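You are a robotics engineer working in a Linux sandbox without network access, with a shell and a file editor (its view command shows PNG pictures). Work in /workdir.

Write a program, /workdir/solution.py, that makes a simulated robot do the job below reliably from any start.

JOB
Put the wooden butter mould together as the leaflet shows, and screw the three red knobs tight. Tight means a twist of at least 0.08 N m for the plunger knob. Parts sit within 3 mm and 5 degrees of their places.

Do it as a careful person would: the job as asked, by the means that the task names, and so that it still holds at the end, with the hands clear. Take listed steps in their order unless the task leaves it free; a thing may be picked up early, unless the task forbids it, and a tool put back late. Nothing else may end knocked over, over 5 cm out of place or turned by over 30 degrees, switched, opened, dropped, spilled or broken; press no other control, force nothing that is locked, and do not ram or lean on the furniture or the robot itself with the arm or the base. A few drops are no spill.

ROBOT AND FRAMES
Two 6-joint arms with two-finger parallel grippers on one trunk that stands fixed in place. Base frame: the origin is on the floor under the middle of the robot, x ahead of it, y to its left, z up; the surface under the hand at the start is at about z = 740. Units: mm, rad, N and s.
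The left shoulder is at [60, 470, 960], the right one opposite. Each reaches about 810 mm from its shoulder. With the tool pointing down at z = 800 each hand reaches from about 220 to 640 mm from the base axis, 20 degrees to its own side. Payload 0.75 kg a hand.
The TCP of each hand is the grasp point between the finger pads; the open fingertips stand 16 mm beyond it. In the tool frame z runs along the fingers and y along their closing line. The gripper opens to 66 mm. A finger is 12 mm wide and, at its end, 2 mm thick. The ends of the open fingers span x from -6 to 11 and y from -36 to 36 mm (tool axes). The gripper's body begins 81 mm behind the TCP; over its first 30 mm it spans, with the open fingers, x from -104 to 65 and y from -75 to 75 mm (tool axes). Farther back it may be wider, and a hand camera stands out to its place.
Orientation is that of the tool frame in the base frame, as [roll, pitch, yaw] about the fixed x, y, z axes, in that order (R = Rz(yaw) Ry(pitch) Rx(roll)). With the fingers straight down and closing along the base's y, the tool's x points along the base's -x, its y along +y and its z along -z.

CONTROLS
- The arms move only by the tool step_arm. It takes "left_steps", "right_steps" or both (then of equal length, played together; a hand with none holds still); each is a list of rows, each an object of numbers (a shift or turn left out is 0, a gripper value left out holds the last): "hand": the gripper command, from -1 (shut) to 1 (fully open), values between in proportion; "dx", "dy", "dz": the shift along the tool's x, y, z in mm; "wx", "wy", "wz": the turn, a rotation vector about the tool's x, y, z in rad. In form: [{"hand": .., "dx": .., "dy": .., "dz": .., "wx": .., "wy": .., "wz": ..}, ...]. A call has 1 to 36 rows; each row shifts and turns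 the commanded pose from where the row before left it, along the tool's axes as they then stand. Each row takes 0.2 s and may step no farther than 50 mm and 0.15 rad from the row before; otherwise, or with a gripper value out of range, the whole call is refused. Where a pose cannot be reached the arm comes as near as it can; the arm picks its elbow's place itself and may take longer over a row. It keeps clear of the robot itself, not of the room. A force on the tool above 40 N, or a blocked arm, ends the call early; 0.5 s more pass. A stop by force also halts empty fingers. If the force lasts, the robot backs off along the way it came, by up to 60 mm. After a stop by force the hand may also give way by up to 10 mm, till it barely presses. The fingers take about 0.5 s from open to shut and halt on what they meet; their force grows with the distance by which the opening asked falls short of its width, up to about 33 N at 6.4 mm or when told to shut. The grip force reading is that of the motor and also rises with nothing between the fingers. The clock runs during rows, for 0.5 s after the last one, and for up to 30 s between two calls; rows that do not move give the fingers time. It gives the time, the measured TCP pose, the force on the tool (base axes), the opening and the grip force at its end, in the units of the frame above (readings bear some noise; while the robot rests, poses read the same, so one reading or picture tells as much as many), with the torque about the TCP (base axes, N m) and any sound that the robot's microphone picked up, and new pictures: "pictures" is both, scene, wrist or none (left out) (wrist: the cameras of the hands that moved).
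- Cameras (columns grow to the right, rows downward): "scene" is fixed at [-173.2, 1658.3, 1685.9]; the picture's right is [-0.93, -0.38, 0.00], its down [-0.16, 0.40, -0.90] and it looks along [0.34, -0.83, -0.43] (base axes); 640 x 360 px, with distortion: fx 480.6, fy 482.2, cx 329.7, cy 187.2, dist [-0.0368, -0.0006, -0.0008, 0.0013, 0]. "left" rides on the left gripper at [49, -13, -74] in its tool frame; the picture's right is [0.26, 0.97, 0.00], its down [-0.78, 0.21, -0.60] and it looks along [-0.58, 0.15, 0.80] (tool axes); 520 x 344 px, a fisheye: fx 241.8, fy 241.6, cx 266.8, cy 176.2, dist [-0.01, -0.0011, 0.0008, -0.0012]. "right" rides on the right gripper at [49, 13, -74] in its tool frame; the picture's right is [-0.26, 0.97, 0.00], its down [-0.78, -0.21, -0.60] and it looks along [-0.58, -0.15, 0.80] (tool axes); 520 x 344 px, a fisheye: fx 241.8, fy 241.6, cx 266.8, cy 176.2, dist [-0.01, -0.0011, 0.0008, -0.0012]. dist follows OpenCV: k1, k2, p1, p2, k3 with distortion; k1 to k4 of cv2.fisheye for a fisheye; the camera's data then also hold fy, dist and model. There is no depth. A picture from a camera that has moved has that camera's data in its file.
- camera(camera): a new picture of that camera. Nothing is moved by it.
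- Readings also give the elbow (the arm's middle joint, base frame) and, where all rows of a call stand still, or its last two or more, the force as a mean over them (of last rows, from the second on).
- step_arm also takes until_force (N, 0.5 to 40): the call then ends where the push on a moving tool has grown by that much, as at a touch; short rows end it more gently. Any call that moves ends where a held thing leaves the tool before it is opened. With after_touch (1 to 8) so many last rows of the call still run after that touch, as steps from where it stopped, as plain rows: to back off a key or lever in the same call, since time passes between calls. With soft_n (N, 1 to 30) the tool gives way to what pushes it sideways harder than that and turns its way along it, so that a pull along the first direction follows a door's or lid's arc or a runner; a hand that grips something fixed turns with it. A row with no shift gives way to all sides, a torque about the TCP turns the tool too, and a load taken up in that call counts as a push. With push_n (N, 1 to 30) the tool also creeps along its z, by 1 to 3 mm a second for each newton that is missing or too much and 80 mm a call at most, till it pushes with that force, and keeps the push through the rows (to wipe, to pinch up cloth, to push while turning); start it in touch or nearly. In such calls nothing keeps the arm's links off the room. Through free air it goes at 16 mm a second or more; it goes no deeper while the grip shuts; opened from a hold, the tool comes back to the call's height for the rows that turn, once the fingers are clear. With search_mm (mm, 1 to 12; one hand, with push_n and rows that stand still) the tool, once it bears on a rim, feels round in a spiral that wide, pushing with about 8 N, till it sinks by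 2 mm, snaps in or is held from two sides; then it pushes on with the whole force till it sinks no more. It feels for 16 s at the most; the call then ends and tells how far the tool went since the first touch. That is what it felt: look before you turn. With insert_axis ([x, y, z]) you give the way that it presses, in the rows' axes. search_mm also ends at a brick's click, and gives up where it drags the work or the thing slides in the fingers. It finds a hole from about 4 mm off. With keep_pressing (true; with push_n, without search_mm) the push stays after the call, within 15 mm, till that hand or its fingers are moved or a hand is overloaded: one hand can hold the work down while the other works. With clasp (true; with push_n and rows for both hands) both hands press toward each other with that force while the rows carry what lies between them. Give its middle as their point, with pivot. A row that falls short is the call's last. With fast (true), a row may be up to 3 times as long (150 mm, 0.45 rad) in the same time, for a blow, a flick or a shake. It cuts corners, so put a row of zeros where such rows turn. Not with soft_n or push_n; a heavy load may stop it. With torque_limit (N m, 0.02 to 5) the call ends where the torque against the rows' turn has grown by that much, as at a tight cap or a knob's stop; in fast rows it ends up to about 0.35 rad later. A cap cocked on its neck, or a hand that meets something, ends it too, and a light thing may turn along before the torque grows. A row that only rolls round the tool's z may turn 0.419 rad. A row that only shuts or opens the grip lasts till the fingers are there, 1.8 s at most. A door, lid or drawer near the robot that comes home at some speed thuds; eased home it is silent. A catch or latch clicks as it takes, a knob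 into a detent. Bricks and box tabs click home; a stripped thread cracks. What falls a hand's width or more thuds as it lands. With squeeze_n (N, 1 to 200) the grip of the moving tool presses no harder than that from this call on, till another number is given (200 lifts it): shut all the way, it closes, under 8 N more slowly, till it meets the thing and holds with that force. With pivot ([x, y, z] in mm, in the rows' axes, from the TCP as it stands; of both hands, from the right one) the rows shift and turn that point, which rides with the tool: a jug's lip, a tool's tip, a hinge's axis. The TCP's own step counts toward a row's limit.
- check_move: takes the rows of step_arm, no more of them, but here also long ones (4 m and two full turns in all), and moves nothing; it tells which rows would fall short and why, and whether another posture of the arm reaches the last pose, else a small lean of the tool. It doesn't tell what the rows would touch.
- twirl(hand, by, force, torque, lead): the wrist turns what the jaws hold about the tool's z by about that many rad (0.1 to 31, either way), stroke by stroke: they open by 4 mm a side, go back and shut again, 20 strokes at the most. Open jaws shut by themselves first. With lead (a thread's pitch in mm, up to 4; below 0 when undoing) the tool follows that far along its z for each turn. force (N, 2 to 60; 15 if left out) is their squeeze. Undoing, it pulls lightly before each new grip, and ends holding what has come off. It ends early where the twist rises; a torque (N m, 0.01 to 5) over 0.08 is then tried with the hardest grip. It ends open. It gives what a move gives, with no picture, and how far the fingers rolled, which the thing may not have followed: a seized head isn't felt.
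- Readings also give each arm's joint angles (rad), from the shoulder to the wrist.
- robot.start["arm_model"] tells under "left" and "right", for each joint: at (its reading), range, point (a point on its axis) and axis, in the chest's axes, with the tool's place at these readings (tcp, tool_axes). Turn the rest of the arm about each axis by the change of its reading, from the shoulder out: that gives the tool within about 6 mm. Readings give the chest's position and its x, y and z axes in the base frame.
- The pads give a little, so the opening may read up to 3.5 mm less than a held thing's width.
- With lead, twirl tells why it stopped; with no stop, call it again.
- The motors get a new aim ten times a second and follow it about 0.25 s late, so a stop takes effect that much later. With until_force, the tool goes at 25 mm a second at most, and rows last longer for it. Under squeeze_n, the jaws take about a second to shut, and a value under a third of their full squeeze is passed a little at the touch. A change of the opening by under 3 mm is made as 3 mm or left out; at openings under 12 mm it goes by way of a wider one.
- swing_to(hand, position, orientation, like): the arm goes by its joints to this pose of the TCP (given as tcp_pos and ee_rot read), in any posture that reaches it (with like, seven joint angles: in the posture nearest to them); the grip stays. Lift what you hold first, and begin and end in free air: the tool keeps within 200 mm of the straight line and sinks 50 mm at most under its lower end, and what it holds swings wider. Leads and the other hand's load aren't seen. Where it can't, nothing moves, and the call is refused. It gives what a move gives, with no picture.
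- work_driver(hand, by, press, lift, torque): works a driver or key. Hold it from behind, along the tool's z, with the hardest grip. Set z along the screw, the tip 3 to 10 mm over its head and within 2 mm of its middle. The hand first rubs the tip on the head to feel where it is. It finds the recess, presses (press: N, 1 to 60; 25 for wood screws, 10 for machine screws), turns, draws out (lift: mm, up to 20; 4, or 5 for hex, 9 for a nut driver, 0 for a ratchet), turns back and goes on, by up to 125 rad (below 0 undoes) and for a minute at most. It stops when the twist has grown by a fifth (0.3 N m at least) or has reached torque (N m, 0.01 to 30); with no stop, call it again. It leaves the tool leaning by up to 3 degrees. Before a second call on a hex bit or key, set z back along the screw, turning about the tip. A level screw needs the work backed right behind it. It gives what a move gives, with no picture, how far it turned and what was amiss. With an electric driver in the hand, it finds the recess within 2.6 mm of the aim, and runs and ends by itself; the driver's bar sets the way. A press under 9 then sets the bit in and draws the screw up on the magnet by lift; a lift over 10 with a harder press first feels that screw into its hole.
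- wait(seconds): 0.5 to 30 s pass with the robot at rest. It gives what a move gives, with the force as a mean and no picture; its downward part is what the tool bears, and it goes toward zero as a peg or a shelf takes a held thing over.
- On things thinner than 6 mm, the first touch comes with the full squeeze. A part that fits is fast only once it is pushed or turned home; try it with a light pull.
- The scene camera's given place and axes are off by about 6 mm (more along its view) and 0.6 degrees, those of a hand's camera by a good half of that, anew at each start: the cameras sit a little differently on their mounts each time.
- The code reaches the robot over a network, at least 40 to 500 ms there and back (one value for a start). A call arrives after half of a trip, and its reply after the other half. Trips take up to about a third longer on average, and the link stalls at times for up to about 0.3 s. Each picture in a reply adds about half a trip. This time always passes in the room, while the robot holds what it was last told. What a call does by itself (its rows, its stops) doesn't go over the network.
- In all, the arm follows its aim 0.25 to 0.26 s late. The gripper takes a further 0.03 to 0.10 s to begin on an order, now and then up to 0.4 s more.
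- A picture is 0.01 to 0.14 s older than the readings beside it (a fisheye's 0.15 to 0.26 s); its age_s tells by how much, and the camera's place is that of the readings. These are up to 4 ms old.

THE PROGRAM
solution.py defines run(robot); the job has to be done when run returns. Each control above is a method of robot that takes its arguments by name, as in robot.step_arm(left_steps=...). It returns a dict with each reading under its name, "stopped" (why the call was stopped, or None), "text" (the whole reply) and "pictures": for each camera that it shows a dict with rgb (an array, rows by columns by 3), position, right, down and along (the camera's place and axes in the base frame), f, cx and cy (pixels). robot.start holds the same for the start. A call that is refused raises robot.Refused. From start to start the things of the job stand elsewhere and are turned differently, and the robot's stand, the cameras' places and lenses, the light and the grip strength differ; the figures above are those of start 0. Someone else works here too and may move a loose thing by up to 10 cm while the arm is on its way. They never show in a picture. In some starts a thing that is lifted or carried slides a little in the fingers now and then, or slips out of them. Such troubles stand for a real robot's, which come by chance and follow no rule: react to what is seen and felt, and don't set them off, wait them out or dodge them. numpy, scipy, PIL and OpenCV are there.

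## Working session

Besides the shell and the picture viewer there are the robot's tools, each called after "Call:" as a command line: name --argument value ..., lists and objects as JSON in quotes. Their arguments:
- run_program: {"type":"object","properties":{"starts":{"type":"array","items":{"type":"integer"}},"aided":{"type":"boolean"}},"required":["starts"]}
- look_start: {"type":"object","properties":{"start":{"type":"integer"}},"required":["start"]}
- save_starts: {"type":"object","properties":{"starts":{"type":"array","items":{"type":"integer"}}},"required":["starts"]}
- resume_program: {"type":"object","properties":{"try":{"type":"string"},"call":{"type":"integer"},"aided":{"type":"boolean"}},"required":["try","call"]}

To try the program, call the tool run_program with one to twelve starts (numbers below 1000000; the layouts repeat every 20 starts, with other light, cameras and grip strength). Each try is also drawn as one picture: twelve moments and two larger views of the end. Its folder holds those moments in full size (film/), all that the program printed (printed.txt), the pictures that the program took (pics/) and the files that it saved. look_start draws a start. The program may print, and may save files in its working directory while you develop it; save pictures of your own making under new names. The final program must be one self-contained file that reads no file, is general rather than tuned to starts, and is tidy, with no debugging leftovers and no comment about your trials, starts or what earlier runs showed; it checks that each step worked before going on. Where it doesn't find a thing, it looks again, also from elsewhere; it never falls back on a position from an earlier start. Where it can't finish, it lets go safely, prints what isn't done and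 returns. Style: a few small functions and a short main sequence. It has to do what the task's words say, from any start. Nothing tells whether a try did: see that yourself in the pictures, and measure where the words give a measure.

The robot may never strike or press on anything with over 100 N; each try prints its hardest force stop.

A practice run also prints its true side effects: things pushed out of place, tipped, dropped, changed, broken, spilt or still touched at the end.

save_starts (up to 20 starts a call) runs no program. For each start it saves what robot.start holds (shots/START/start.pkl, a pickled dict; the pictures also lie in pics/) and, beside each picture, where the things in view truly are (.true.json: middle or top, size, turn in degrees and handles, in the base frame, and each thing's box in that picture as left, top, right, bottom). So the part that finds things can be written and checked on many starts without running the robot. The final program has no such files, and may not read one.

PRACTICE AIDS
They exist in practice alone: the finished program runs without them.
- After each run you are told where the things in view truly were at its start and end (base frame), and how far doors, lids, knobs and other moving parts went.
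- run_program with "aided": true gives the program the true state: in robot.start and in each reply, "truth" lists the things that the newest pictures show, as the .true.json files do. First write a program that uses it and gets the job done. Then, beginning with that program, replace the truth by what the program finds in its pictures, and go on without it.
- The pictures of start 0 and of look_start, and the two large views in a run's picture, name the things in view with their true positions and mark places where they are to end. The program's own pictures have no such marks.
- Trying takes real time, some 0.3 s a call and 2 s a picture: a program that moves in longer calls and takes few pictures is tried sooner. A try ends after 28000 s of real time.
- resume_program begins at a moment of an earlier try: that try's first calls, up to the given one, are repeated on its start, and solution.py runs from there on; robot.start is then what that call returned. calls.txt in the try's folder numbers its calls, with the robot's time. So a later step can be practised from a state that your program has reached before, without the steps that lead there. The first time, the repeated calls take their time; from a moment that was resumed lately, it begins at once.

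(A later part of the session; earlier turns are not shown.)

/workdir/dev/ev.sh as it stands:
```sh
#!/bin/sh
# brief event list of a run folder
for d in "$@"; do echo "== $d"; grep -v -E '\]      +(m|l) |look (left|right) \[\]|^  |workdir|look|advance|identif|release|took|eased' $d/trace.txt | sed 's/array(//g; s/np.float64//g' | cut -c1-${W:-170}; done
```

```bash
cd /workdir; cat src/p6_plan.py src/p7_act.py
```

```text
# ---------------------------------------------------------------------------------------------
# Planning

Move = namedtuple("Move", "arm thing grip pinch goal")
HOVER = 42.0
SMALL = ("knob", "plunger")


def clearance(points, things):
    """The least distance from the points to the things."""
    points, least = points.reshape(-1, 3), 100.0
    for thing in things:
        local = apply(inv(thing.pose), points)
        local = local[(abs(local) < thing.extent + least).all(1), None]
        least = np.maximum(thing.boxes[:, 0] - local, local - thing.boxes[:, 1]).max(2).min(initial=least)
    return least


def room(thing, places, other):
    """The gap on the table between a thing at each of the places and another thing."""
    corners = apply(other.pose, grid(*np.transpose([other.extent * (-1, -1, 0), other.extent])))
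    hull = corners[cv2.convexHull(np.float32(corners[:, :2]), returnPoints=False).ravel()]
    outline = np.vstack([np.linspace(a, b, int(norm(b - a) / 20) + 2) for a, b in zip(hull, np.roll(hull, 1, 0))])
    back, least = inv(places)[..., :2, :], np.inf
    for x, y, _ in outline:
        beyond = abs(back[..., 0] * x + back[..., 1] * y + back[..., 3]) - thing.extent[:2]
        least = np.minimum(least, np.maximum(beyond[..., 0], beyond[..., 1]))
    return least


def span(arm, places):
    """The level distance from the arm's shoulder."""
    return norm(places[..., :2, 3] - arm.shoulder[:2, 3], axis=-1)


def grasps(thing, lifts):
    """All tool poses that would pinch the thing where it lies, with their pinches."""
    for pinch, sign in product(thing.shape.pinches, (1, -1)):
        across = sign * thing.pose[:3, :3] @ pinch.axis
        along = unit(np.cross(Z, across))
        if pinch.lifts == lifts and abs(across[2]) < 0.85:
            frame = pose(apply(thing.pose, pinch.point)[0], np.c_[along, across, np.cross(along, across)])
            tools = frame @ pose(rotation=turn(Y, np.arange(-12, 13) * np.pi / 36)) @ at(-pinch.tool_x, 0, -8)
            tips = np.vstack([finger_points(pinch.opening, side, [15]) for side in (1, -1)])
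            for tool in at(z=np.maximum(0, TABLE + 2.5 - apply(tools, tips)[..., 2].min(1))) @ tools:
                yield tool, pinch


def finger_room(scene, arm, thing, tool, pinch):
    """How much room the hand has on its way to a pinch; none if it cannot get there."""
    above = tool @ at(z=-HOVER)
    if tilt(tool) > 1.06 or not arm.reaches(np.array([tool, above, at(z=25) @ tool])).all():
        return 0
    points = apply(np.array([tool, above]), hand_points(pinch.opening))
    if apply(tool, PALM)[:, 2].min() < TABLE + 8 or clearance(points, [thing]) < 1:
        return 0
    return clearance(points, scene.obstacles(thing))


def best_move(scene, thing, holds, goals, costs, lean=1.06, above=20):
    """The cheapest way to put a thing at one of the goals with one of the holds (arm, grip, pinch, cost), or None."""
    table = np.full((len(holds), len(goals)), np.inf)
    for row, (arm, grip, pinch, effort) in zip(table, holds):
        start, tools = thing.pose @ grip, goals @ grip
        level = tilt(tools) < lean
        if level.any():
            effort += tilt(start) + 0.04 * abs(arm.joints_for(start)[5]) + 0.003 * abs(pinch.point[0]) + 0.02 * pinch.width
            effort = effort + tilt(tools[level]) + 0.06 * abs(arm.joints_for(tools[level])[:, 5])
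            row[level] = np.where(arm.reaches(tools[level]), costs[level] + effort, np.inf)
    for index in np.argsort(table, axis=None)[:min(300, np.isfinite(table).sum())]:
        (arm, grip, pinch, _), goal = holds[index // len(goals)], goals[index % len(goals)]
        if (arm.reaches(at(z=above) @ goal @ grip, 0.5)
                and clearance(apply(goal @ grip, hand_points(pinch.opening)), scene.obstacles(thing)) > 2.5):
            return Move(arm, thing, grip, pinch, goal)
    return None


def plan(scene, thing, goals, costs, lifts=True, **limits):
    """A move that takes a thing to one of the goals, or None."""
    if thing.hand:
        return best_move(scene, thing, [(thing.hand, inv(thing.local), thing.pinch, 0)], goals, costs, **limits)
    holds = [(arm, inv(thing.pose) @ tool, pinch, 2 / space) for tool, pinch in grasps(thing, lifts) for arm in scene.arms
             if (space := finger_room(scene, arm, thing, tool, pinch)) > 3]
    return best_move(scene, thing, holds, goals, costs, **limits)


def free_spots(scene, thing, arms, avoid=()):
    """Free places for an upright thing within easy reach of one of the arms, and their costs."""
    x, y, yaw = grid(range(260, 640, 30), range(-480, 560, 30), np.arange(12) * np.pi / 6).T
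    places = at(x, y, TABLE, yaw)
    places = places[np.any([abs(span(arm, places) - 440) < 120 for arm in arms], 0)]
    space = np.min([room(thing, places, other) for other in scene.obstacles(thing) + list(avoid)], 0)
    costs = norm(places[:, :2, 3] - thing.pose[:2, 3], axis=1) / 500 + np.maximum(0, 50 - space) / 50
    best = np.argsort(costs + 100 * (space < 22))[:min(400, (space >= 22).sum())]
    return places[best], costs[best]


def slide_route(scene, thing, awkwardness):
    """The poses through which to slide a thing to a less awkward place, round whatever cannot be put aside."""
    shifts, yaws = np.arange(-24, 25) * 12, np.arange(-12, 13) * 0.08
    places = moved(thing.pose, grid(shifts, shifts, [0], [0], [0], yaws)).reshape(len(shifts), len(shifts), -1, 4, 4)
    toll = np.ones(places.shape[:3])
    for other in scene.obstacles(thing):
        if not other.support:
            squeeze = np.clip(1 - room(thing, places, other) / 20, 0, 1)
            toll += 1.5 * squeeze if other.name in SMALL else 2000 * squeeze ** 5
    cost = awkwardness(places) + 4 * toll + 12 * abs(yaws)
    steps = norm(grid(*[(-1, 0, 1)] * 3), axis=1).reshape(3, 3, 3) / 2
    for _ in range(60):
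        cost = np.minimum(cost, grey_erosion(cost, structure=-steps, mode="nearest") + toll / 2)
    cost, route = np.pad(cost, 1, constant_values=np.inf), [np.array(toll.shape) // 2]
    while True:
        around = cost[tuple(slice(i, i + 3) for i in route[-1])] + steps
        if around.min() + toll[tuple(route[-1])] / 2 > around[1, 1, 1] + 1e-6:
            return places[tuple(np.transpose(route))]
        route.append(route[-1] + np.unravel_index(around.argmin(), around.shape) - 1)


# ---------------------------------------------------------------------------------------------
# Moving and looking

# The left hand's stops on its tour of the table, as arguments of tool_at; the right hand mirrors them.
TOUR = [(290, 60, 980, 0, 0, 0), (450, 60, 930, -0.2, -0.15, -0.15), (300, 170, 940, 1.0, 0, 0),
        (330, 330, 950, -1.6, -0.2, 0), (550, 250, 930, -2.1, 0, 0), (560, 400, 940, -0.1, 0, -0.2),
        (520, 560, 980, -1.2, 0.2, 0), (290, 440, 970, -0.1, 0, 0.15)]
PARK = (380, 520, 1020, 0, 0, 0)


def own_side(arm, stance):
    return tool_at(*np.multiply(stance, (1, arm.side, 1, arm.side, arm.side, 1)))


def outline(scene, arm):
    """Points of a hand and its load, in the tool frame."""
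    load = [apply(thing.local, some(thing.shape.edges, 150)[:, 0]) for thing in scene.things if thing.hand is arm]
    return np.vstack([hand_points(arm.opening), *load])


def has_room(scene, arm, tools):
    return arm.reaches(tools, 0).all() and clearance(apply(tools, outline(scene, arm)), scene.obstacles()) > 10


def crossing(scene, arm, goal):
    """The lowest way from above the hand to above the goal that clears all that may stand on the table."""
    def lifted(tool):
        return at(z=max(0, level - apply(tool, outline(scene, arm))[:, 2].min())) @ tool

    upright = [arm.drawn_in(tool_at(*arm.stance(tool)[:4])) for tool in (arm.tool, goal)]
    for level, between in product(TABLE + np.arange(100, 260, 20), ([], upright)):
        corners = [lifted(tool) for tool in (arm.tool, *between, goal)]
        if has_room(scene, arm, way := arm.path(corners)):
            return corners[0][2, 3] - arm.tool[2, 3], way
    raise Mishap(f"the {arm.name} hand has no free way")


def travel(scene, arm, goal):
    """Up, across and down to the goal, once the other hand is out of the way."""
    for other in scene.arms:
        if other is not arm and other is scene.working:
            travel(scene, other, own_side(other, PARK))
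    scene.working = arm
    height, way = crossing(scene, arm, goal)
    if height > 1:
        arm.rise(height)
    arm.renew_aim()
    arm.follow(way)
    if way[-1][2, 3] > goal[2, 3] + 1:
        arm.follow(arm.path([way[-1], goal], 20))


def tour(scene):
    views = []
    for arm in scene.arms:
        for stance in TOUR:
            travel(scene, arm, own_side(arm, stance))
            views.append(View(arm, arm.picture()))
    return views


def look(scene, arm):
    """Take a picture, and note which things have plainly left their places."""
    view = View(arm, arm.picture()).sort_colours(scene.table_colour[arm])
    scene.open_view(view)
    for thing in scene.things:
        if not thing.hand and norm(thing.pose[:3, 3] - view.camera[:3, 3]) < 420:
            samples = colour_samples(view, thing, scene.things)
            thing.lost |= len(samples) > max(40, len(thing.shape.edges) / 8) and samples.mean() < 0.2
    return view


def viewpoint(scene, place, bearing):
    """An arm and a tool pose that show the place between the open fingers, from this bearing off the arm's line."""
    for distance, lean, arm in product((230, 300, 380), (0, 0.3, 0.6), sorted(scene.arms, key=lambda arm: span(arm, place))):
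        tool = (at(*place[:2, 3], TABLE + 25, arm.line_to(place)) @ tool_at(0, 0, 0, bearing, lean_y=-lean)
                @ at(*-apply(arm.mount, distance * unit(np.array([0, -0.2, 1])))[0]))
        if tool[2, 3] > TABLE + 120 and arm.reaches(tool) and clearance(apply(tool, hand_points(66)), scene.obstacles()) > 20:
            return arm, tool
    return None


def look_around(scene, place):
    views = []
    for arm, tool in filter(None, [viewpoint(scene, place, bearing + RANDOM.uniform(-0.15, 0.15)) for bearing in (-1.8, 0, 1.8)]):
        arm.open_to(66)
        travel(scene, arm, tool)
        views.append(look(scene, arm))
    return views


def locate(scene, thing):
    """Find a thing again, around its last place or else on the whole table."""
    place, views = thing.pose, []
    for attempt in range(4):
        views += look_around(scene, place)
        if identify(scene, views, thing):
            return
        if attempt % 2 == 0:
            views = [view.sort_colours(scene.table_colour[view.arm]) for view in tour(scene)]
        place = guesses(scene, views, scene.group(thing), anyhow=False)[0][0]
    raise Unfinished(f"the {thing.name} cannot be found")


def find_lost(scene):
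    for thing in scene.things:
        if thing.lost:
            locate(scene, thing)


def check_standing(scene, view, thing, spreads=(2, 7)):
    """Measure a thing anew, along with all that stands with it. Tells whether the thing was seen."""
    group = scene.group(thing.support or thing)
    for spread in spreads:
        level = group[0].pose[2, 2] > 1 - 1e-9
        scene.loosen(group, spread * (flat(1, 1 / max(60, group[0].extent[0])) if level else ASTRAY / 4))
        for part in group[1:]:
            scene.pin(part, max(1, spread / 3))
        answers = {part: scene.measure(view, part) for part in group}
        if answers[thing]:
            return True
    return False


def check_held(scene, view, thing):
    """Measure how a thing sits in the fingers, where it may have slid or turned. Tells whether it was seen."""
    for scale in (1, 4):
        scene.loosen([thing], np.array([1.5, 0.3, 1.5, 0.008, 0.04, 0.012]) * scale, 8 * Z)
        if scene.measure(view, thing):
            return True
    return False


# ---------------------------------------------------------------------------------------------
# Handling

def ease(arm, tip, goal, way, entry, press=6.5, slack=1.2):
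    """Ease a frame on the tool along a way to its goal, or until it bears on something. Gives how far short it is.

    Close to the entry, so far short of the goal, it only goes on while it is within slack of the line.
    """
    for count in range(80):
        step = gap(arm.tool @ tip, goal)
        short = step[:3] @ way
        if short < 0.7 or arm.bearing > press and count:
            break
        step[:3] -= short * way
        step[abs(step) < (0.2, 0.2, 0.2, 0.011, 0.011, 0.005)] = 0
        astray = norm(step * (1, 1, 1, 0, 0, 110)) - slack - 0.01 * count
        if -2 < short - entry < 4:
            stride = 0.2 if astray > 0 else 2
        else:
            stride = 2 if astray > 1.2 else np.clip(abs(short - entry) / 2, 2, 7)
        step[:3] += min(stride, short) * way
        arm.creep(tip, step, way)
    return short


def take(scene, move):
    """Look at the thing from just above, then pinch it."""
    arm, thing, grip, pinch, _ = move
    arm.open_to(pinch.opening)
    travel(scene, arm, thing.pose @ grip @ at(z=-HOVER))
    if not check_standing(scene, look(scene, arm), thing):
        thing.lost = True
        raise Mishap(f"the {thing.name} is not where it was")
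    ease(arm, pose(), thing.pose @ grip, (thing.pose @ grip)[:3, 2], entry=8, press=8)
    meant, found = inv(grip), inv(arm.tool) @ thing.pose
    if not arm.shut_on(pinch.width):
        thing.lost = True
        arm.open_to(pinch.opening)
        arm.rise(HOVER)
        raise Mishap(f"the fingers missed the {thing.name}")
    thing.local = moved(pose(), gap(pose(), found @ grip) * (1, 0, 1, 0, 1, 0)) @ meant
    thing.hand, thing.pinch, thing.support = arm, pinch, None
    scene.forget(scene.rows[thing], np.zeros(6))
    scene.loosen([thing], np.array([0.5, 0.5, 0.5, 0.015, 0.015, 0.025]), 8 * Z)


def release(scene, thing):
    """Open the fingers a little and lift them clear."""
    arm = thing.hand
    thing.local, thing.hand, thing.lost = thing.pose, None, True
    scene.forget(scene.rows[thing], [1, 1, 1, 0.02, 0.02, 0.02])
    arm.open_to(thing.pinch.opening)
    arm.rise(max(HOVER, TABLE + 130 - arm.tool[2, 3]))
    arm.open_to(66)


def settle(scene, thing):
    """Take a thing to stand upright on the table."""
    x, y, _ = thing.pose[:3, 3]
    thing.local = at(x, y, TABLE, np.arctan2(thing.pose[1, 0], thing.pose[0, 0]))
    scene.forget(scene.rows[thing], flat(0.7, 0.01))


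def lower(thing, goal, entry=0, press=6.5, slack=1.2):
    return ease(thing.hand, thing.local, goal, -Z, entry, press, slack)


def set_down(scene, thing, place):
    arm = thing.hand
    travel(scene, arm, at(z=20) @ place @ inv(thing.local))
    check_held(scene, look(scene, arm), thing)
    lower(thing, at(z=-2) @ place, press=5.5, slack=4)
    release(scene, thing)
    settle(scene, thing)
    thing.lost = tilt(arm.tool) < 0.3 and not check_standing(scene, look(scene, arm), thing)


def put_aside(scene, thing, arms, avoid=()):
    """Stand a thing upright on a free spot that one of the arms reaches easily. Tells whether a hand could."""
    move = plan(scene, thing, *free_spots(scene, thing, arms, avoid))
    if move:
        take(scene, move)
        set_down(scene, thing, move.goal)
    return bool(move)


def slide(scene, thing, awkwardness):
    """Draw a thing over the table to a less awkward place, or first clear its way. Tells whether anything was done."""
    route = slide_route(scene, thing, awkwardness)
    for other in scene.named(*SMALL):
        if not other.support and room(thing, route, other).min() < min(10, room(thing, route[0], other) - 2):
            return put_aside(scene, other, scene.arms[other.name == "knob":], [Thing(thing.name, place) for place in route])
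    move = len(route) > 1 and plan(scene, thing, route[1:], -0.2 * np.arange(len(route) - 1), lifts=False)
    if move:
        take(scene, move)
        route = route[:abs(route - move.goal).sum((1, 2)).argmin() + 1]
        for last, place in [*zip(route, route[1:]), route[-2:]]:
            move.arm.creep(pose(), gap(move.arm.tool, place @ inv(thing.local)), unit(gap(last @ move.grip, place @ move.grip)[:3]))
        release(scene, thing)
        settle(scene, thing)
    return bool(move)
```

```bash
cd /workdir; cat src/p8_job.py; cat dev/hooks.py; cat dev/e.sh dev/tr.sh src/build.sh
```

```text
# ---------------------------------------------------------------------------------------------
# The job

# Where each part goes on the base, how high above its seat it first meets others, and which parts guide it there.
Seat = namedtuple("Seat", "kind place hover entry guides_x guides_y")
CROSSPIECES = ("divider", "end")
LEAFLET = ([Seat("side", at(0, y, 16), 24, 7, (), ()) for y in (-31, 31)]
           + [Seat("divider", at(x, 0, 23, np.pi / 2), 62, 27, ["side"], ["side"]) for x in (-31, 31)]
           + [Seat("end", at(x, 0, 23, np.pi / 2), 62, 27, ["side"], ["side"]) for x in (-93, 93)]
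           + [Seat("plunger", at(x, 0, 23), 92 if x else 66, 49, CROSSPIECES, ["side"]) for x in (-62, 62, 0)]
           + [Seat("yoke", at(0, 0, 86), 40, 18, ["end"], ["end"])]
           + [Seat("knob", at(x, 0, 102), 26, 13, ["plunger"], ["plunger"]) for x in (-62, 62, 0)])
STROKE, TIGHT = 2.85, 0.15


def seat_poses(scene, seat):
    """The poses, alike by symmetry, that a part must take between its neighbours as they really stand."""
    base = scene.named("base")[0]
    shift = np.zeros(3)
    for axis, kinds in enumerate((seat.guides_x, seat.guides_y)):
        guides = sorted([thing for thing in scene.named(*kinds) if thing.support is base],
                        key=lambda thing: norm(thing.place[:2, 3] - seat.place[:2, 3]))[:1 if seat.kind == "knob" else 2]
        for guide in guides:
            shift[axis] += (inv(base.pose) @ guide.pose - guide.place)[axis, 3] / len(guides)
    turns = SHAPES[seat.kind].symmetry
    return base.pose @ at(*shift) @ seat.place @ at(yaw=np.arange(turns) * 2 * np.pi / turns)


def nearest(poses, target):
    return poses[norm(gap(target, poses)[:, 3:], axis=1).argmin()]


def sits(scene, thing, seat, proud=0):
    """Whether no corner of a thing is farther from where it belongs than can be told from a picture."""
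    miss = gap(nearest(seat_poses(scene, seat), thing.pose), thing.pose)
    height = abs(miss[2]) + norm(miss[3:5] @ thing.pose[:2, 1::-1] * thing.extent[:2])
    return norm(miss[:2]) < 4 and height < 3.5 + proud and norm(miss[3:5]) < 0.12


def check_mould(scene, view):
    base = scene.named("base")[0]
    if not check_standing(scene, view, base, (0.8, 2.5, 7)):
        base.lost = True
        raise Mishap("the mould is not where it was")


def check_both(scene, thing):
    """Measure a held part and the mould in one picture."""
    view = look(scene, thing.hand)
    if not check_held(scene, view, thing):
        raise Mishap(f"the {thing.name} is not seen in the fingers")
    check_mould(scene, view)


def bring_over(scene, move, seat):
    """Hold the part just above where it enters, and give its goal. A long one first makes a detour to see the base's end."""
    def hover():
        return at(z=seat.hover) @ nearest(seat_poses(scene, seat), move.goal) @ inv(move.thing.local)

    aside = move.arm.drawn_in(at(*110 * hover()[:2, 0], max(0, 100 - seat.place[2, 3] - seat.hover)) @ hover())
    if move.thing.extent[0] > 100 and has_room(scene, move.arm, aside):
        travel(scene, move.arm, aside)
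        check_both(scene, move.thing)
    travel(scene, move.arm, hover())
    check_both(scene, move.thing)
    return nearest(seat_poses(scene, seat), move.thing.pose)


def insert(scene, move, seat):
    """Lower a part into its seat. Where it catches, lift it and try again a little to one side."""
    thing = move.thing
    for attempt in range(5):
        aside = 0.6 * np.sqrt(max(0, attempt - 1)) * turn(Z, RANDOM.uniform(0, 2 * np.pi)) @ X
        if lower(thing, at(*aside) @ bring_over(scene, move, seat), seat.entry, 7 + attempt, 0.5) < 2.2:
            return release(scene, thing)
    scene.named("base")[0].lost = True
    raise Mishap(f"the {thing.name} does not go in")


def start_thread(scene, move, seat):
    """Set a knob on its stud and give it a first turn."""
    if lower(move.thing, bring_over(scene, move, seat), seat.entry, 6, 0.5) > seat.entry + 1:
        raise Mishap("the knob does not reach its stud")
    move.arm.roll(STROKE, torque_limit=0.15)
    release(scene, move.thing)


def pinch_knob(arm, knob, squeeze):
    if not arm.shut_on(knob.pinch.width, squeeze):
        arm.open_to(66)
        arm.rise(HOVER)
        raise Mishap("the fingers missed the knob")


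def tighten(arm, knob):
    """Turn a knob on in small steps. Tells whether its twist, beyond the wrist's friction, rose to a tight one."""
    arm.roll(-0.1)
    arm.roll(0)
    friction = arm.twist()
    pinch_knob(arm, knob, 200)
    for _ in range(15):
        arm.roll(arm.joints[5] + 0.02)
        if tight := arm.twist() - friction > TIGHT:
            break
    arm.open_to(knob.pinch.opening)
    return tight


def screw_down(scene, seat):
    """Run a knob down its stud, stroke by stroke, while the hand stays on its axis. Tells whether it is tight."""
    def round_knob():
        return tool_at(*knob.pose[:2, 3], TABLE + seat.place[2, 3] + 17, arm.line_to(knob.pose))

    knob = next(thing for thing in scene.things if thing.seat is seat)
    knob.place, knob.play = at(z=4) @ seat.place, np.array([1.5, 1.5, 4, 0, 0, 0])
    arm = min(scene.arms, key=lambda arm: span(arm, knob.pose))
    arm.open_to(knob.pinch.opening)
    travel(scene, arm, at(z=HOVER) @ round_knob())
    check_mould(scene, look(scene, arm))
    ease(arm, pose(), round_knob(), -Z, entry=6, slack=0.5)
    stopped = False
    for _ in range(8):
        if stopped or norm(gap(arm.tool, round_knob())[:2]) > 2.5:
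            break
        arm.roll(-STROKE)
        pinch_knob(arm, knob, 18)
        stopped = arm.roll(STROKE, torque_limit=0.1)
        arm.open_to(knob.pinch.opening)
    tight = stopped and tighten(arm, knob)
    arm.rise(HOVER)
    return tight and check_standing(scene, look(scene, arm), knob) and sits(scene, knob, seat)


def advance(scene, seat):
    """Do the next thing toward filling a seat. Tells whether it is filled."""
    base, goals, screwed = scene.named("base")[0], seat_poses(scene, seat), seat.kind == "knob"
    parts = sorted([thing for thing in scene.named(seat.kind) if not thing.seat],
                   key=lambda thing: (not thing.pinch, min(span(arm, thing.pose) for arm in scene.arms)))
    for thing in parts:
        if sits(scene, thing, seat, 9 * screwed):
            thing.support, thing.seat, thing.place = base, seat, seat.place
            return True
    lean = 0.05 if screwed else 0.45
    for thing in parts:
        if move := plan(scene, thing, goals, np.zeros(len(goals)), lean=lean, above=seat.hover):
            take(scene, move)
            (start_thread if screwed else insert)(scene, move, seat)
            view = look(scene, move.arm)
            check_mould(scene, view)
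            thing.lost = not scene.measure(view, thing)
            return False
    arms = [arm for arm in scene.arms if span(arm, goals[0]) < 570 + 100 * lean] or scene.arms
    if any(put_aside(scene, thing, arms) for thing in parts) or slide(scene, parts[0], partial(remoteness, scene)):
        return False
    raise Unfinished(f"no hand can take the {seat.kind}")


def remoteness(scene, places):
    return 2 * np.maximum(0, np.min([span(arm, places) for arm in scene.arms], 0) - 570)


def base_awkwardness(scene, places):
    """How far the right hand is from reaching all studs from straight above, and the left from the grooves."""
    left, right = scene.arms
    studs = np.maximum(span(right, places @ at(62)), span(right, places @ at(-62)))
    return 2 * np.maximum(0, studs - 560) + 0.5 * np.maximum(0, span(left, places) - 575)


def draw_base_near(scene):
    """Do the next thing toward having the base within reach. Tells whether it is."""
    base = scene.named("base")[0]
    return base_awkwardness(scene, base.pose) < 20 or not slide(scene, base, partial(base_awkwardness, scene))


def free_hands(scene):
    """After a mishap: put down what is still held, and note what has fallen from the fingers."""
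    for thing in [thing for thing in scene.things if thing.hand]:
        carried = thing.pinch.lifts and thing.hand.opening > thing.pinch.width - 5
        if move := carried and plan(scene, thing, *free_spots(scene, thing, [thing.hand])):
            set_down(scene, thing, move.goal)
            continue
        if carried:
            lower(thing, at(z=TABLE - thing.pose[2, 3]) @ thing.pose, slack=4)
        release(scene, thing)


def persist(scene, step):
    """Repeat a step until it tells that it is done, setting right whatever goes wrong in between."""
    for _ in range(12):
        try:
            free_hands(scene)
            find_lost(scene)
            if step(scene):
                return
        except Mishap as mishap:
            print(f"Trying again: {mishap}.")
    raise Unfinished("a step failed too often")


def survey(scene):
    map_table(scene, tour(scene))
    return True


def withdraw(scene):
    travel(scene, scene.working, own_side(scene.working, PARK))
    return True


def run(robot):
    scene = Scene(robot)
    for arm in scene.arms:
        find_camera(scene, arm, robot.start["pictures"][arm.name])
    steps = [("find the parts", survey), ("draw the base near", draw_base_near)]
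    for seat in LEAFLET:
        steps.append((f"fit the next {seat.kind}", partial(advance, seat=seat)))
        if seat.kind == "knob":
            steps.append(("tighten it", partial(screw_down, seat=seat)))
    try:
        while steps:
            persist(scene, steps[0][1])
            steps.pop(0)
        print("The mould is together and its knobs are tight.")
    except Unfinished as reason:
        print(f"Stopped, as {reason}. Not done: {', '.join(name for name, _ in steps)}.")
    with suppress(Mishap):
        free_hands(scene)
        withdraw(scene)


# ---- development hooks (never part of the final program)
import pickle as _pk, time as _tm, traceback as _tb, sys as _sys
np.set_printoptions(precision=2, suppress=True, linewidth=200)
_F = None
def _say(*a):
    if _F: print(f"[{len(_R.log)-1} t{_R.time:.0f}]", *a, file=_F, flush=True)
class _Rec:
    def __init__(s, robot):
        s.r = robot; s.start = robot.start; s.Refused = robot.Refused; s.time = 0; s.truth = []; s.old = []
        if robot.start['time'] > 0:
            run, n = open('/workdir/dev/replay.txt').read().split(); s.old = _pk.load(open(f'/workdir/runs/{run}/log.pkl', 'rb'))[:int(n) + 1]; s.start = s.old[0][2]
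        s.log = [('start', {}, s.start)]
    def __getattr__(s, name):
        def call(**kw):
            if len(s.log) < len(s.old): n, k, r = s.old[len(s.log)]; assert n == name and k.keys() == kw.keys(), (len(s.log), k, kw)
            else: r = getattr(s.r, name)(**kw)
            s.log.append((name, kw, r)); s.time = r.get('time', s.time); s.last = r
            if r.get('truth'): s.truth = r['truth']
            odd = [l for l in r['text'].split('\n') if l and not l.startswith(('time', 'left_', 'right_', 'chest')) and 'joints allow' not in l]
            if odd and not kw.get('pictures') or r['stopped']: _say('   TEXT', name, r['stopped'], odd)
            return r
        return call
def _deg(g): return g * [1, 1, 1, 57.3, 57.3, 57.3]
def _wrap(name, before=None, after=None):
    f = globals()[name]
    def g(*a, **k):
        if before: _say(name, before(*a, **k))
        r = f(*a, **k)
        if after: after(r, *a, **k)
        return r
    globals()[name] = g
_q = [None]
def _overlay(scene, view):
    im = cv2.resize(np.asarray(view.lens['rgb'])[..., ::-1], None, fx=2, fy=2, interpolation=cv2.INTER_CUBIC)
    for t in scene.things:
        for x, y in (view.pixels(apply(t.pose, visible_edges(view, t, scene.things)[:, 0])) + .5) * 2 - .5: cv2.circle(im, (int(x * 8), int(y * 8)), 9, (0, 255, 0) if t.hand else (255, 255, 0), -1, cv2.LINE_AA, 3)
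    im = im[::-1, ::-1].copy(); cv2.putText(im, str(len(_R.log) - 1), (10, 40), 0, 1.2, (255, 255, 255), 2); cv2.imwrite(f'ov_{len(_R.log)-1:04d}.jpg', im)
_measure = Scene.measure
def _m(scene, view, thing, *a, **k):
    _q[0] = None; p = thing.local; r = _measure(scene, view, thing, *a, **k)
    if _q[0] and scene.table_colour and len(scene.fixtures) > 1: _say('     m', thing.name, bool(r), np.array(_q[0]), _deg(gap(p, thing.local)))
    return r
Scene.measure = _m
_wrap('credible', after=lambda r, *a: _q.__setitem__(0, a))
_wrap('check_standing', after=lambda r, scene, view, *a: _overlay(scene, view))
_wrap('check_held', after=lambda r, scene, view, *a: _overlay(scene, view))
_wrap('look', after=lambda view, scene, arm: (_overlay(scene, view), _say('  look', arm.name, [t.name for t in scene.things if t.lost])))
_wrap('take', lambda s, m: (m.thing.name, m.arm.name, m.thing.pose[:3, 3], 'tilt', round(57.3 * tilt(m.thing.pose @ m.grip)), 'goal', m.goal[:3, 3]),
      lambda r, s, m: _say('  took', m.arm.opening, _deg(gap(pose(), m.thing.local @ m.grip))))
_wrap('locate', lambda s, t: t.name, lambda r, s, t: _say('  located', t.name, _deg(gap(pose(), t.pose))))
_wrap('release', lambda s, t: t.name)
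_wrap('sits', after=lambda r, s, t, seat, *a: norm(t.pose[:2, 3] - s.things[0].pose[:2, 3]) < 110 and _say('  sits', t.name, r, _deg(gap(seat.place, inv(s.named('base')[0].pose) @ t.pose)), _deg(gap(nearest(seat_poses(s, seat), t.pose), t.pose))))
_wrap('map_table', after=lambda r, s, v: _say('map', [(t.name, t.pose[:2, 3].round().tolist()) for t in s.things + s.fixtures if not t.support], 'lost', [t.name for t in s.things if t.lost]))
class _P(_pk.Pickler):
    def persistent_id(s, o): return o.__name__ if isinstance(o, type) and globals().get(o.__name__) is o and o.__module__ == Scene.__module__ else 'robot' if isinstance(o, _Rec) else None
View.__getstate__ = lambda v: {k: x for k, x in v.__dict__.items() if k in ('arm', 'joints', 'lens', 'free')}
def _snap(tag, *a):
    if _F: _P(open(f'snap_{len(_R.log)-1:04d}_{tag}.pkl', 'wb')).dump((*a, _R.truth))
_wrap('identify', lambda s, v, t: (_snap('id_' + t.name, s, v, t), t.name)[1], lambda r, s, v, t: _say('  identified', r))
_wrap('advance', lambda s, seat: (_snap('adv', s, LEAFLET.index(seat) if 0 else [x is seat for x in LEAFLET].index(True)), seat.kind)[1])
_wrap('tighten', after=lambda r, *a: _say('tight', r))
_tw = Arm.twist
Arm.twist = lambda arm: (lambda t: (_say('  twist', round(t, 3)), t)[1])(_tw(arm))
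_ease, _creep, _cur = ease, Arm.creep, []
def ease(arm, tip, goal, *a, **k):
    _cur[:] = [tip, goal]; n = len(_R.log)
    try: r = _ease(arm, tip, goal, *a, **k); _say('  eased' if r < 2.2 else '  BLOCKED', round(r, 1), 'in', len(_R.log) - n, 'Fz', arm.bearing, _deg(gap(goal, arm.tool @ tip))); return r
    finally: _cur.clear()
def _f(arm, tip, step, way):
    goal = _cur[1] if _cur else moved(arm.tool @ tip, step); _creep(arm, tip, step, way)
    _say('       l', _deg(gap(goal, arm.tool @ tip)), 'Fz', arm.bearing, 'lead', (1e3 * (inverse(inv(arm.shoulder) @ arm.aim) - arm.joints)).round())
Arm.creep = _f
_take, _dropped = take, set()
def take(scene, move):
    import os
    _take(scene, move); k = int(os.getcwd().split('start')[-1]) if 'start' in os.getcwd() else 0
    if 900 <= k < 1000 and move.pinch.lifts and move.thing not in _dropped:
        _dropped.add(move.thing); h = np.random.default_rng(k + 1000 * len(_dropped)).uniform(55, 100); move.arm.rise(h); move.arm.open_to(min(66, move.pinch.width + 7)); move.arm.shut_on(0); move.arm.lose_aim(); raise Mishap(f'FORCED DROP {h:.0f}')
_persist = persist
def persist(scene, step):
    n = len(_R.log)
    def limited(scene):
        if len(_R.log) > n + 300: raise Unfinished('DEV LIMIT')
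        return step(scene)
    _persist(scene, limited)
_run = run
def run(robot):
    global _R, _F
    _R = _Rec(robot); _F = open('trace.txt', 'w'); t0 = _tm.process_time(); _say(__import__('os').getcwd())
    globals()['print'] = lambda *a, **k: __import__('builtins').print(*a, **k) if k else (_say('PRINT', *a), None)[1]
    try: _run(_R); _say('END')
    except Exception: _say(_tb.format_exc())
    finally: _say('cpu', _tm.process_time() - t0); _pk.dump(_R.log, open('log.pkl', 'wb'))
#!/bin/sh
cd /workdir; W=${W:-200} dev/ev.sh "$@" | grep -v -E 'sits.*True|\] map|^$' | sed -E "s/ +/ /g; /take/s/\.[0-9]*([], ])/\1/g; s/'//g; s/ ,/,/g"
#!/bin/sh
# tr.sh run from to
awk -v a=$2 -v b=$3 '{n=substr($1,2)+0} n>=a&&n<=b' runs/$1/trace.txt | cut -c1-${W:-150}
#!/bin/sh
cd /workdir; cat src/p[1-9]*.py > dev/prog.py
if [ "$1" = final ]; then cp dev/prog.py solution.py; else cat dev/prog.py dev/hooks.py > solution.py; fi
python3 -c "import sys;sys.dont_write_bytecode=True;import solution" && wc -l dev/prog.py
```

```bash
cd /workdir; dev/e.sh runs/021_start27 | tail -60 | cut -c1-200
```

```text
[112 t196] take (side, left, [455, 388, 748 ]), tilt, 0, goal, [251, -10, 756 ]))
[157 t245] take (divider, right, [ 431, -167, 748 ]), tilt, 0, goal, [281, -42, 763 ]))
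[199 t294] take (divider, right, [ 476, -175, 748 ]), tilt, 0, goal, [284, 19, 763 ]))
[241 t339] take (end, right, [ 518, -183, 748 ]), tilt, 0, goal, [ 279, -104, 763 ]))
[281 t382] take (end, right, [ 561, -190, 748 ]), tilt, 10, goal, [287, 81, 763 ]))
[325 t432] take (plunger, left, [532, 356, 740 ]), tilt, 5, goal, [280, -73, 763 ]))
[373 t486] take (plunger, left, [607, 425, 740 ]), tilt, 0, goal, [285, 51, 763 ]))
[394 t516] BLOCKED 80.5 in 1 Fz 7.1 [-3.62 4.79 80.45 0.89 0.82 -0.26]
[423 t542] take (plunger, left, [734, 490, 740 ]), tilt, 30, goal, [590, 510, 740]))
[454 t580] take (plunger, left, [591, 510, 740 ]), tilt, 0, goal, [283, -11, 763 ]))
[505 t636] take (yoke, left, [565, 179, 740 ]), tilt, 0, goal, [282, -11, 826 ]))
[555 t691] take (knob, right, [ 370, -210, 740 ]), tilt, 0, goal, [279, -74, 842 ]))
[583 t728] BLOCKED 9.3 in 8 Fz 13.2 [ 1. 1.61 9.35 -0.09 -0.07 0.08]
[631 t835] TEXT step_arm stopped in row 6 (right hand): the torque grew by the amount asked; the commanded pose is now the measured one [stopped in row 6 (right hand): the torque grew by the amoun
[640 t844] twist 0.015
[648 t851] twist 0.012
[655 t856] twist 0.067
[662 t862] twist 0.082
[669 t867] twist 0.093
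[676 t873] twist 0.123
[683 t878] twist 0.133
[690 t884] twist 0.135
[697 t890] twist 0.17
[698 t891] tight True
[700 t893] take (knob, right, [ 536, -301, 740 ]), tilt, 0, goal, [286, 49, 842 ]))
[729 t929] BLOCKED 10.7 in 9 Fz 10.3 [ 0.59 1.04 10.66 -1.13 0.59 -0.01]
[734 t936] locate knob
[786 t1062] located knob [608.23 -15.95 755.98 75.08 -58.97 -59.12]
[786 t1062] take (knob, right, [608, -15, 755]), tilt, 40, goal, [470, 90, 740]))
[808 t1117] PRINT Trying again: the fingers missed the knob.
[808 t1117] locate knob
[818 t1138] located knob [ 596.38 -33.4 755.21 15.66 -119.49 -118.41]
[818 t1138] take (knob, left, [596, -33, 755]), tilt, 47, goal, [470, 90, 740]))
[856 t1199] BLOCKED 3.5 in 7 Fz 7.7 [-0.09 -0.9 3.46 -0.73 0.11 -0.43]
[859 t1204] take (knob, left, [469, 89, 740 ]), tilt, 0, goal, [285, 50, 842 ]))
[888 t1237] BLOCKED 10.9 in 8 Fz 8.3 [ 0.67 -0.88 10.93 -0.58 -0.04 -0.1 ]
[893 t1244] locate knob
[904 t1265] located knob [ 211.11 52.01 756.28 35.99 -105.22 -105.64]
[904 t1265] sits knob False [ -1.31 74.28 -85.72 45.06 97.62 98.11] [-74.26 2.16 -85.72 -75.74 -48.34 8.33]
[904 t1265] take (knob, right, [ 667, -274, 740 ]), tilt, 15, goal, [ 590, -330, 740]))
[935 t1316] sits knob False [ -1.31 74.28 -85.72 45.06 97.62 98.11] [-74.26 2.17 -85.72 -75.75 -48.33 8.33]
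[935 t1316] take (knob, right, [ 591, -331, 740 ]), tilt, 0, goal, [285, 49, 842 ]))
[964 t1349] BLOCKED 8.5 in 7 Fz 6.6 [-0.56 0.68 8.51 1.56 -0.45 0.12]
[969 t1357] sits knob False [ -1.41 74.4 -85.73 45.17 97.52 98.02] [-74.39 1.85 -85.73 -75.67 -48.45 8.22]
[998 t1405] PRINT Trying again: the fingers missed the knob.
[1003 t1416] PRINT Trying again: the mould is not where it was.
[1003 t1416] locate base
[1015 t1453] located base [271.15 -53.4 740. -0. 0. 94.06]
[1049 t1539] TEXT step_arm stopped in row 18 (left hand): the torque grew by the amount asked; the commanded pose is now the measured one [stopped in row 18 (left hand): the torque grew by the amo
[1058 t1548] twist 0.003
[1066 t1556] twist 0.01
[1073 t1561] twist 0.062
[1080 t1567] twist 0.013
[1087 t1572] twist 0.042
[1094 t1578] twist 0.105
[1101 t1583] twist 0.253
[1102 t1584] tight True
[1104 t1587] PRINT Stopped, as no hand can take the knob Not done: fit the next knob, tighten it.
[1106 t1596] END
[1106 t1596] cpu 161.410852017
```

```bash
cd /workdir; cat dev/tt.py; cat dev/mont.py; cat dev/dv.py; ls runs | tail -20; ls runs/021_start27 | head -150 | tr '\n' ' '
```

```text
"truth at calls: tt.py run name-part calls..."
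import pickle,sys
L=pickle.load(open(f'/workdir/runs/{sys.argv[1]}/log.pkl','rb'))
for i in sys.argv[3:]:
    print(i,*[(t['name'].split()[-1],*map(round,t['centre']),'yaw',round(t['yaw']),t['tilt'],*map(round,t['foot_top_z'])) for t in L[int(i)][2]['truth'] if any(n in t['name'] for n in sys.argv[2].split(','))])
import sys,cv2,numpy as np
def mont(ims,out,cols=3,scale=1.0,rot=False):
    ims=[cv2.imread(i) if isinstance(i,str) else i for i in ims]
    if rot: ims=[i[::-1,::-1] for i in ims]
    ims=[cv2.resize(i,None,fx=scale,fy=scale,interpolation=cv2.INTER_CUBIC if scale>1 else cv2.INTER_AREA) for i in ims]
    h=max(i.shape[0] for i in ims);w=max(i.shape[1] for i in ims)
    ims=[cv2.copyMakeBorder(i,0,h-i.shape[0],0,w-i.shape[1],0) for i in ims]
    while len(ims)%cols: ims.append(np.zeros_like(ims[0]))
    cv2.imwrite(out,np.vstack([np.hstack(ims[i:i+cols]) for i in range(0,len(ims),cols)]))
if __name__=='__main__':
    mont(sys.argv[4:],'/workdir/dev/m.png',int(sys.argv[1]),float(sys.argv[2]),int(sys.argv[3]))
import os;os.environ['OMP_NUM_THREADS']=os.environ['OPENBLAS_NUM_THREADS']='1'
import prog,pickle,sys,time,glob
from prog import *
from mont import mont
np.set_printoptions(precision=2,suppress=True,linewidth=170)
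NAME={'mould base':'base','mould side':'side','mould divider':'divider','mould end':'end','butter plunger':'plunger','mould yoke':'yoke','plunger knob':'knob','long draining rack':'long rack','short draining rack':'short rack'}
def draw(view,things,s=2,use=None):
    im=cv2.resize(np.asarray(view.lens['rgb'])[...,::-1],None,fx=s,fy=s,interpolation=cv2.INTER_CUBIC)
    for t in use or things:
        for x,y in (view.pixels(apply(t.pose,visible_edges(view,t,things)[:,0]))+.5)*s-.5: cv2.circle(im,(int(x*8),int(y*8)),5,(255,255,0),-1,cv2.LINE_AA,3)
    return im
def err(t,truth):
    c=[u for u in truth if NAME.get(u['name'])==t.name]
    if not c:return np.full(3,np.nan)
    u=min(c,key=lambda u:norm(u['centre'][:2]-t.pose[:2,3]));p=360/t.shape.symmetry
    return np.r_[t.pose[:2,3]-u['centre'][:2],0 if t.name=='knob' else (np.degrees(np.arctan2(t.pose[1,0],t.pose[0,0]))-u['yaw']+p/2)%p-p/2]

def snap(f):
    class U(pickle.Unpickler):
        def persistent_load(s,n): return getattr(prog,n,None)
    a=U(open(f,'rb')).load();s=a[0]
    for t in s.things+s.fixtures:
        n=Thing(t.name,t.local);t.__dict__={**n.__dict__,**t.__dict__,'shape':n.shape,'boxes':n.boxes,'extent':n.extent}
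    for v in a[1] if isinstance(a[1],list) else []:
        d=dict(v.__dict__);v.__init__(v.arm,v.lens);v.__dict__.update(d);v.sort_colours(s.table_colour[v.arm])
    return a
def where(t,truth):
    c=apply(t.pose,t.extent*(0,0,.5))[0];u=min([u for u in truth if NAME.get(u['name'])==t.name],key=lambda u:norm(u['centre']-c))
    return f"err {c-u['centre']} tilt {np.degrees(np.arccos(t.pose[2,2])):.0f}/{u['tilt']} yaw {np.degrees(np.arctan2(t.pose[1,0],t.pose[0,0])):.0f}/{u['yaw']} at {u['centre']}"
012_start0
012_start13
012_start4
012_start7
013_start0
014_start0
015_start0
015_start13
015_start4
015_start7
016_start4
016_start7
017_start7
018_start7
019_start7
020_start27
020_start904
021_start27
021_start904
021_start913
calls.txt film film.png log.pkl ov_0041.jpg ov_0070.jpg ov_0073.jpg ov_0076.jpg ov_0081.jpg ov_0095.jpg ov_0099.jpg ov_0112.jpg ov_0116.jpg ov_0131.jpg ov_0135.jpg ov_0157.jpg ov_0162.jpg ov_0177.jpg ov_0199.jpg ov_0203.jpg ov_0218.jpg ov_0241.jpg ov_0244.jpg ov_0261.jpg ov_0281.jpg ov_0284.jpg ov_0304.jpg ov_0325.jpg ov_0330.jpg ov_0344.jpg ov_0373.jpg ov_0377.jpg ov_0393.jpg ov_0396.jpg ov_0423.jpg ov_0428.jpg ov_0446.jpg ov_0458.jpg ov_0478.jpg ov_0505.jpg ov_0510.jpg ov_0528.jpg ov_0530.jpg ov_0555.jpg ov_0560.jpg ov_0575.jpg ov_0588.jpg ov_0591.jpg ov_0700.jpg ov_0705.jpg ov_0720.jpg ov_0734.jpg ov_0738.jpg ov_0741.jpg ov_0744.jpg ov_0780.jpg ov_0783.jpg ov_0786.jpg ov_0791.jpg ov_0812.jpg ov_0815.jpg ov_0818.jpg ov_0824.jpg ov_0849.jpg ov_0863.jpg ov_0880.jpg ov_0893.jpg ov_0898.jpg ov_0901.jpg ov_0904.jpg ov_0909.jpg ov_0925.jpg ov_0935.jpg ov_0939.jpg ov_0957.jpg ov_0969.jpg ov_0973.jpg ov_1003.jpg ov_1007.jpg ov_1011.jpg ov_1015.jpg ov_1019.jpg ov_1104.jpg pics printed.txt snap_0076_adv.pkl snap_0076_id_base.pkl snap_0112_adv.pkl snap_0157_adv.pkl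 snap_0199_adv.pkl snap_0241_adv.pkl snap_0281_adv.pkl snap_0325_adv.pkl snap_0373_adv.pkl snap_0423_adv.pkl snap_0454_adv.pkl snap_0505_adv.pkl snap_0555_adv.pkl snap_0588_adv.pkl snap_0700_adv.pkl snap_0744_id_knob.pkl snap_0786_adv.pkl snap_0786_id_knob.pkl snap_0818_adv.pkl snap_0818_id_knob.pkl snap_0859_adv.pkl snap_0904_adv.pkl snap_0904_id_knob.pkl snap_0935_adv.pkl snap_0969_adv.pkl snap_1015_id_base.pkl snap_1104_adv.pkl solution.py trace.txt 
```

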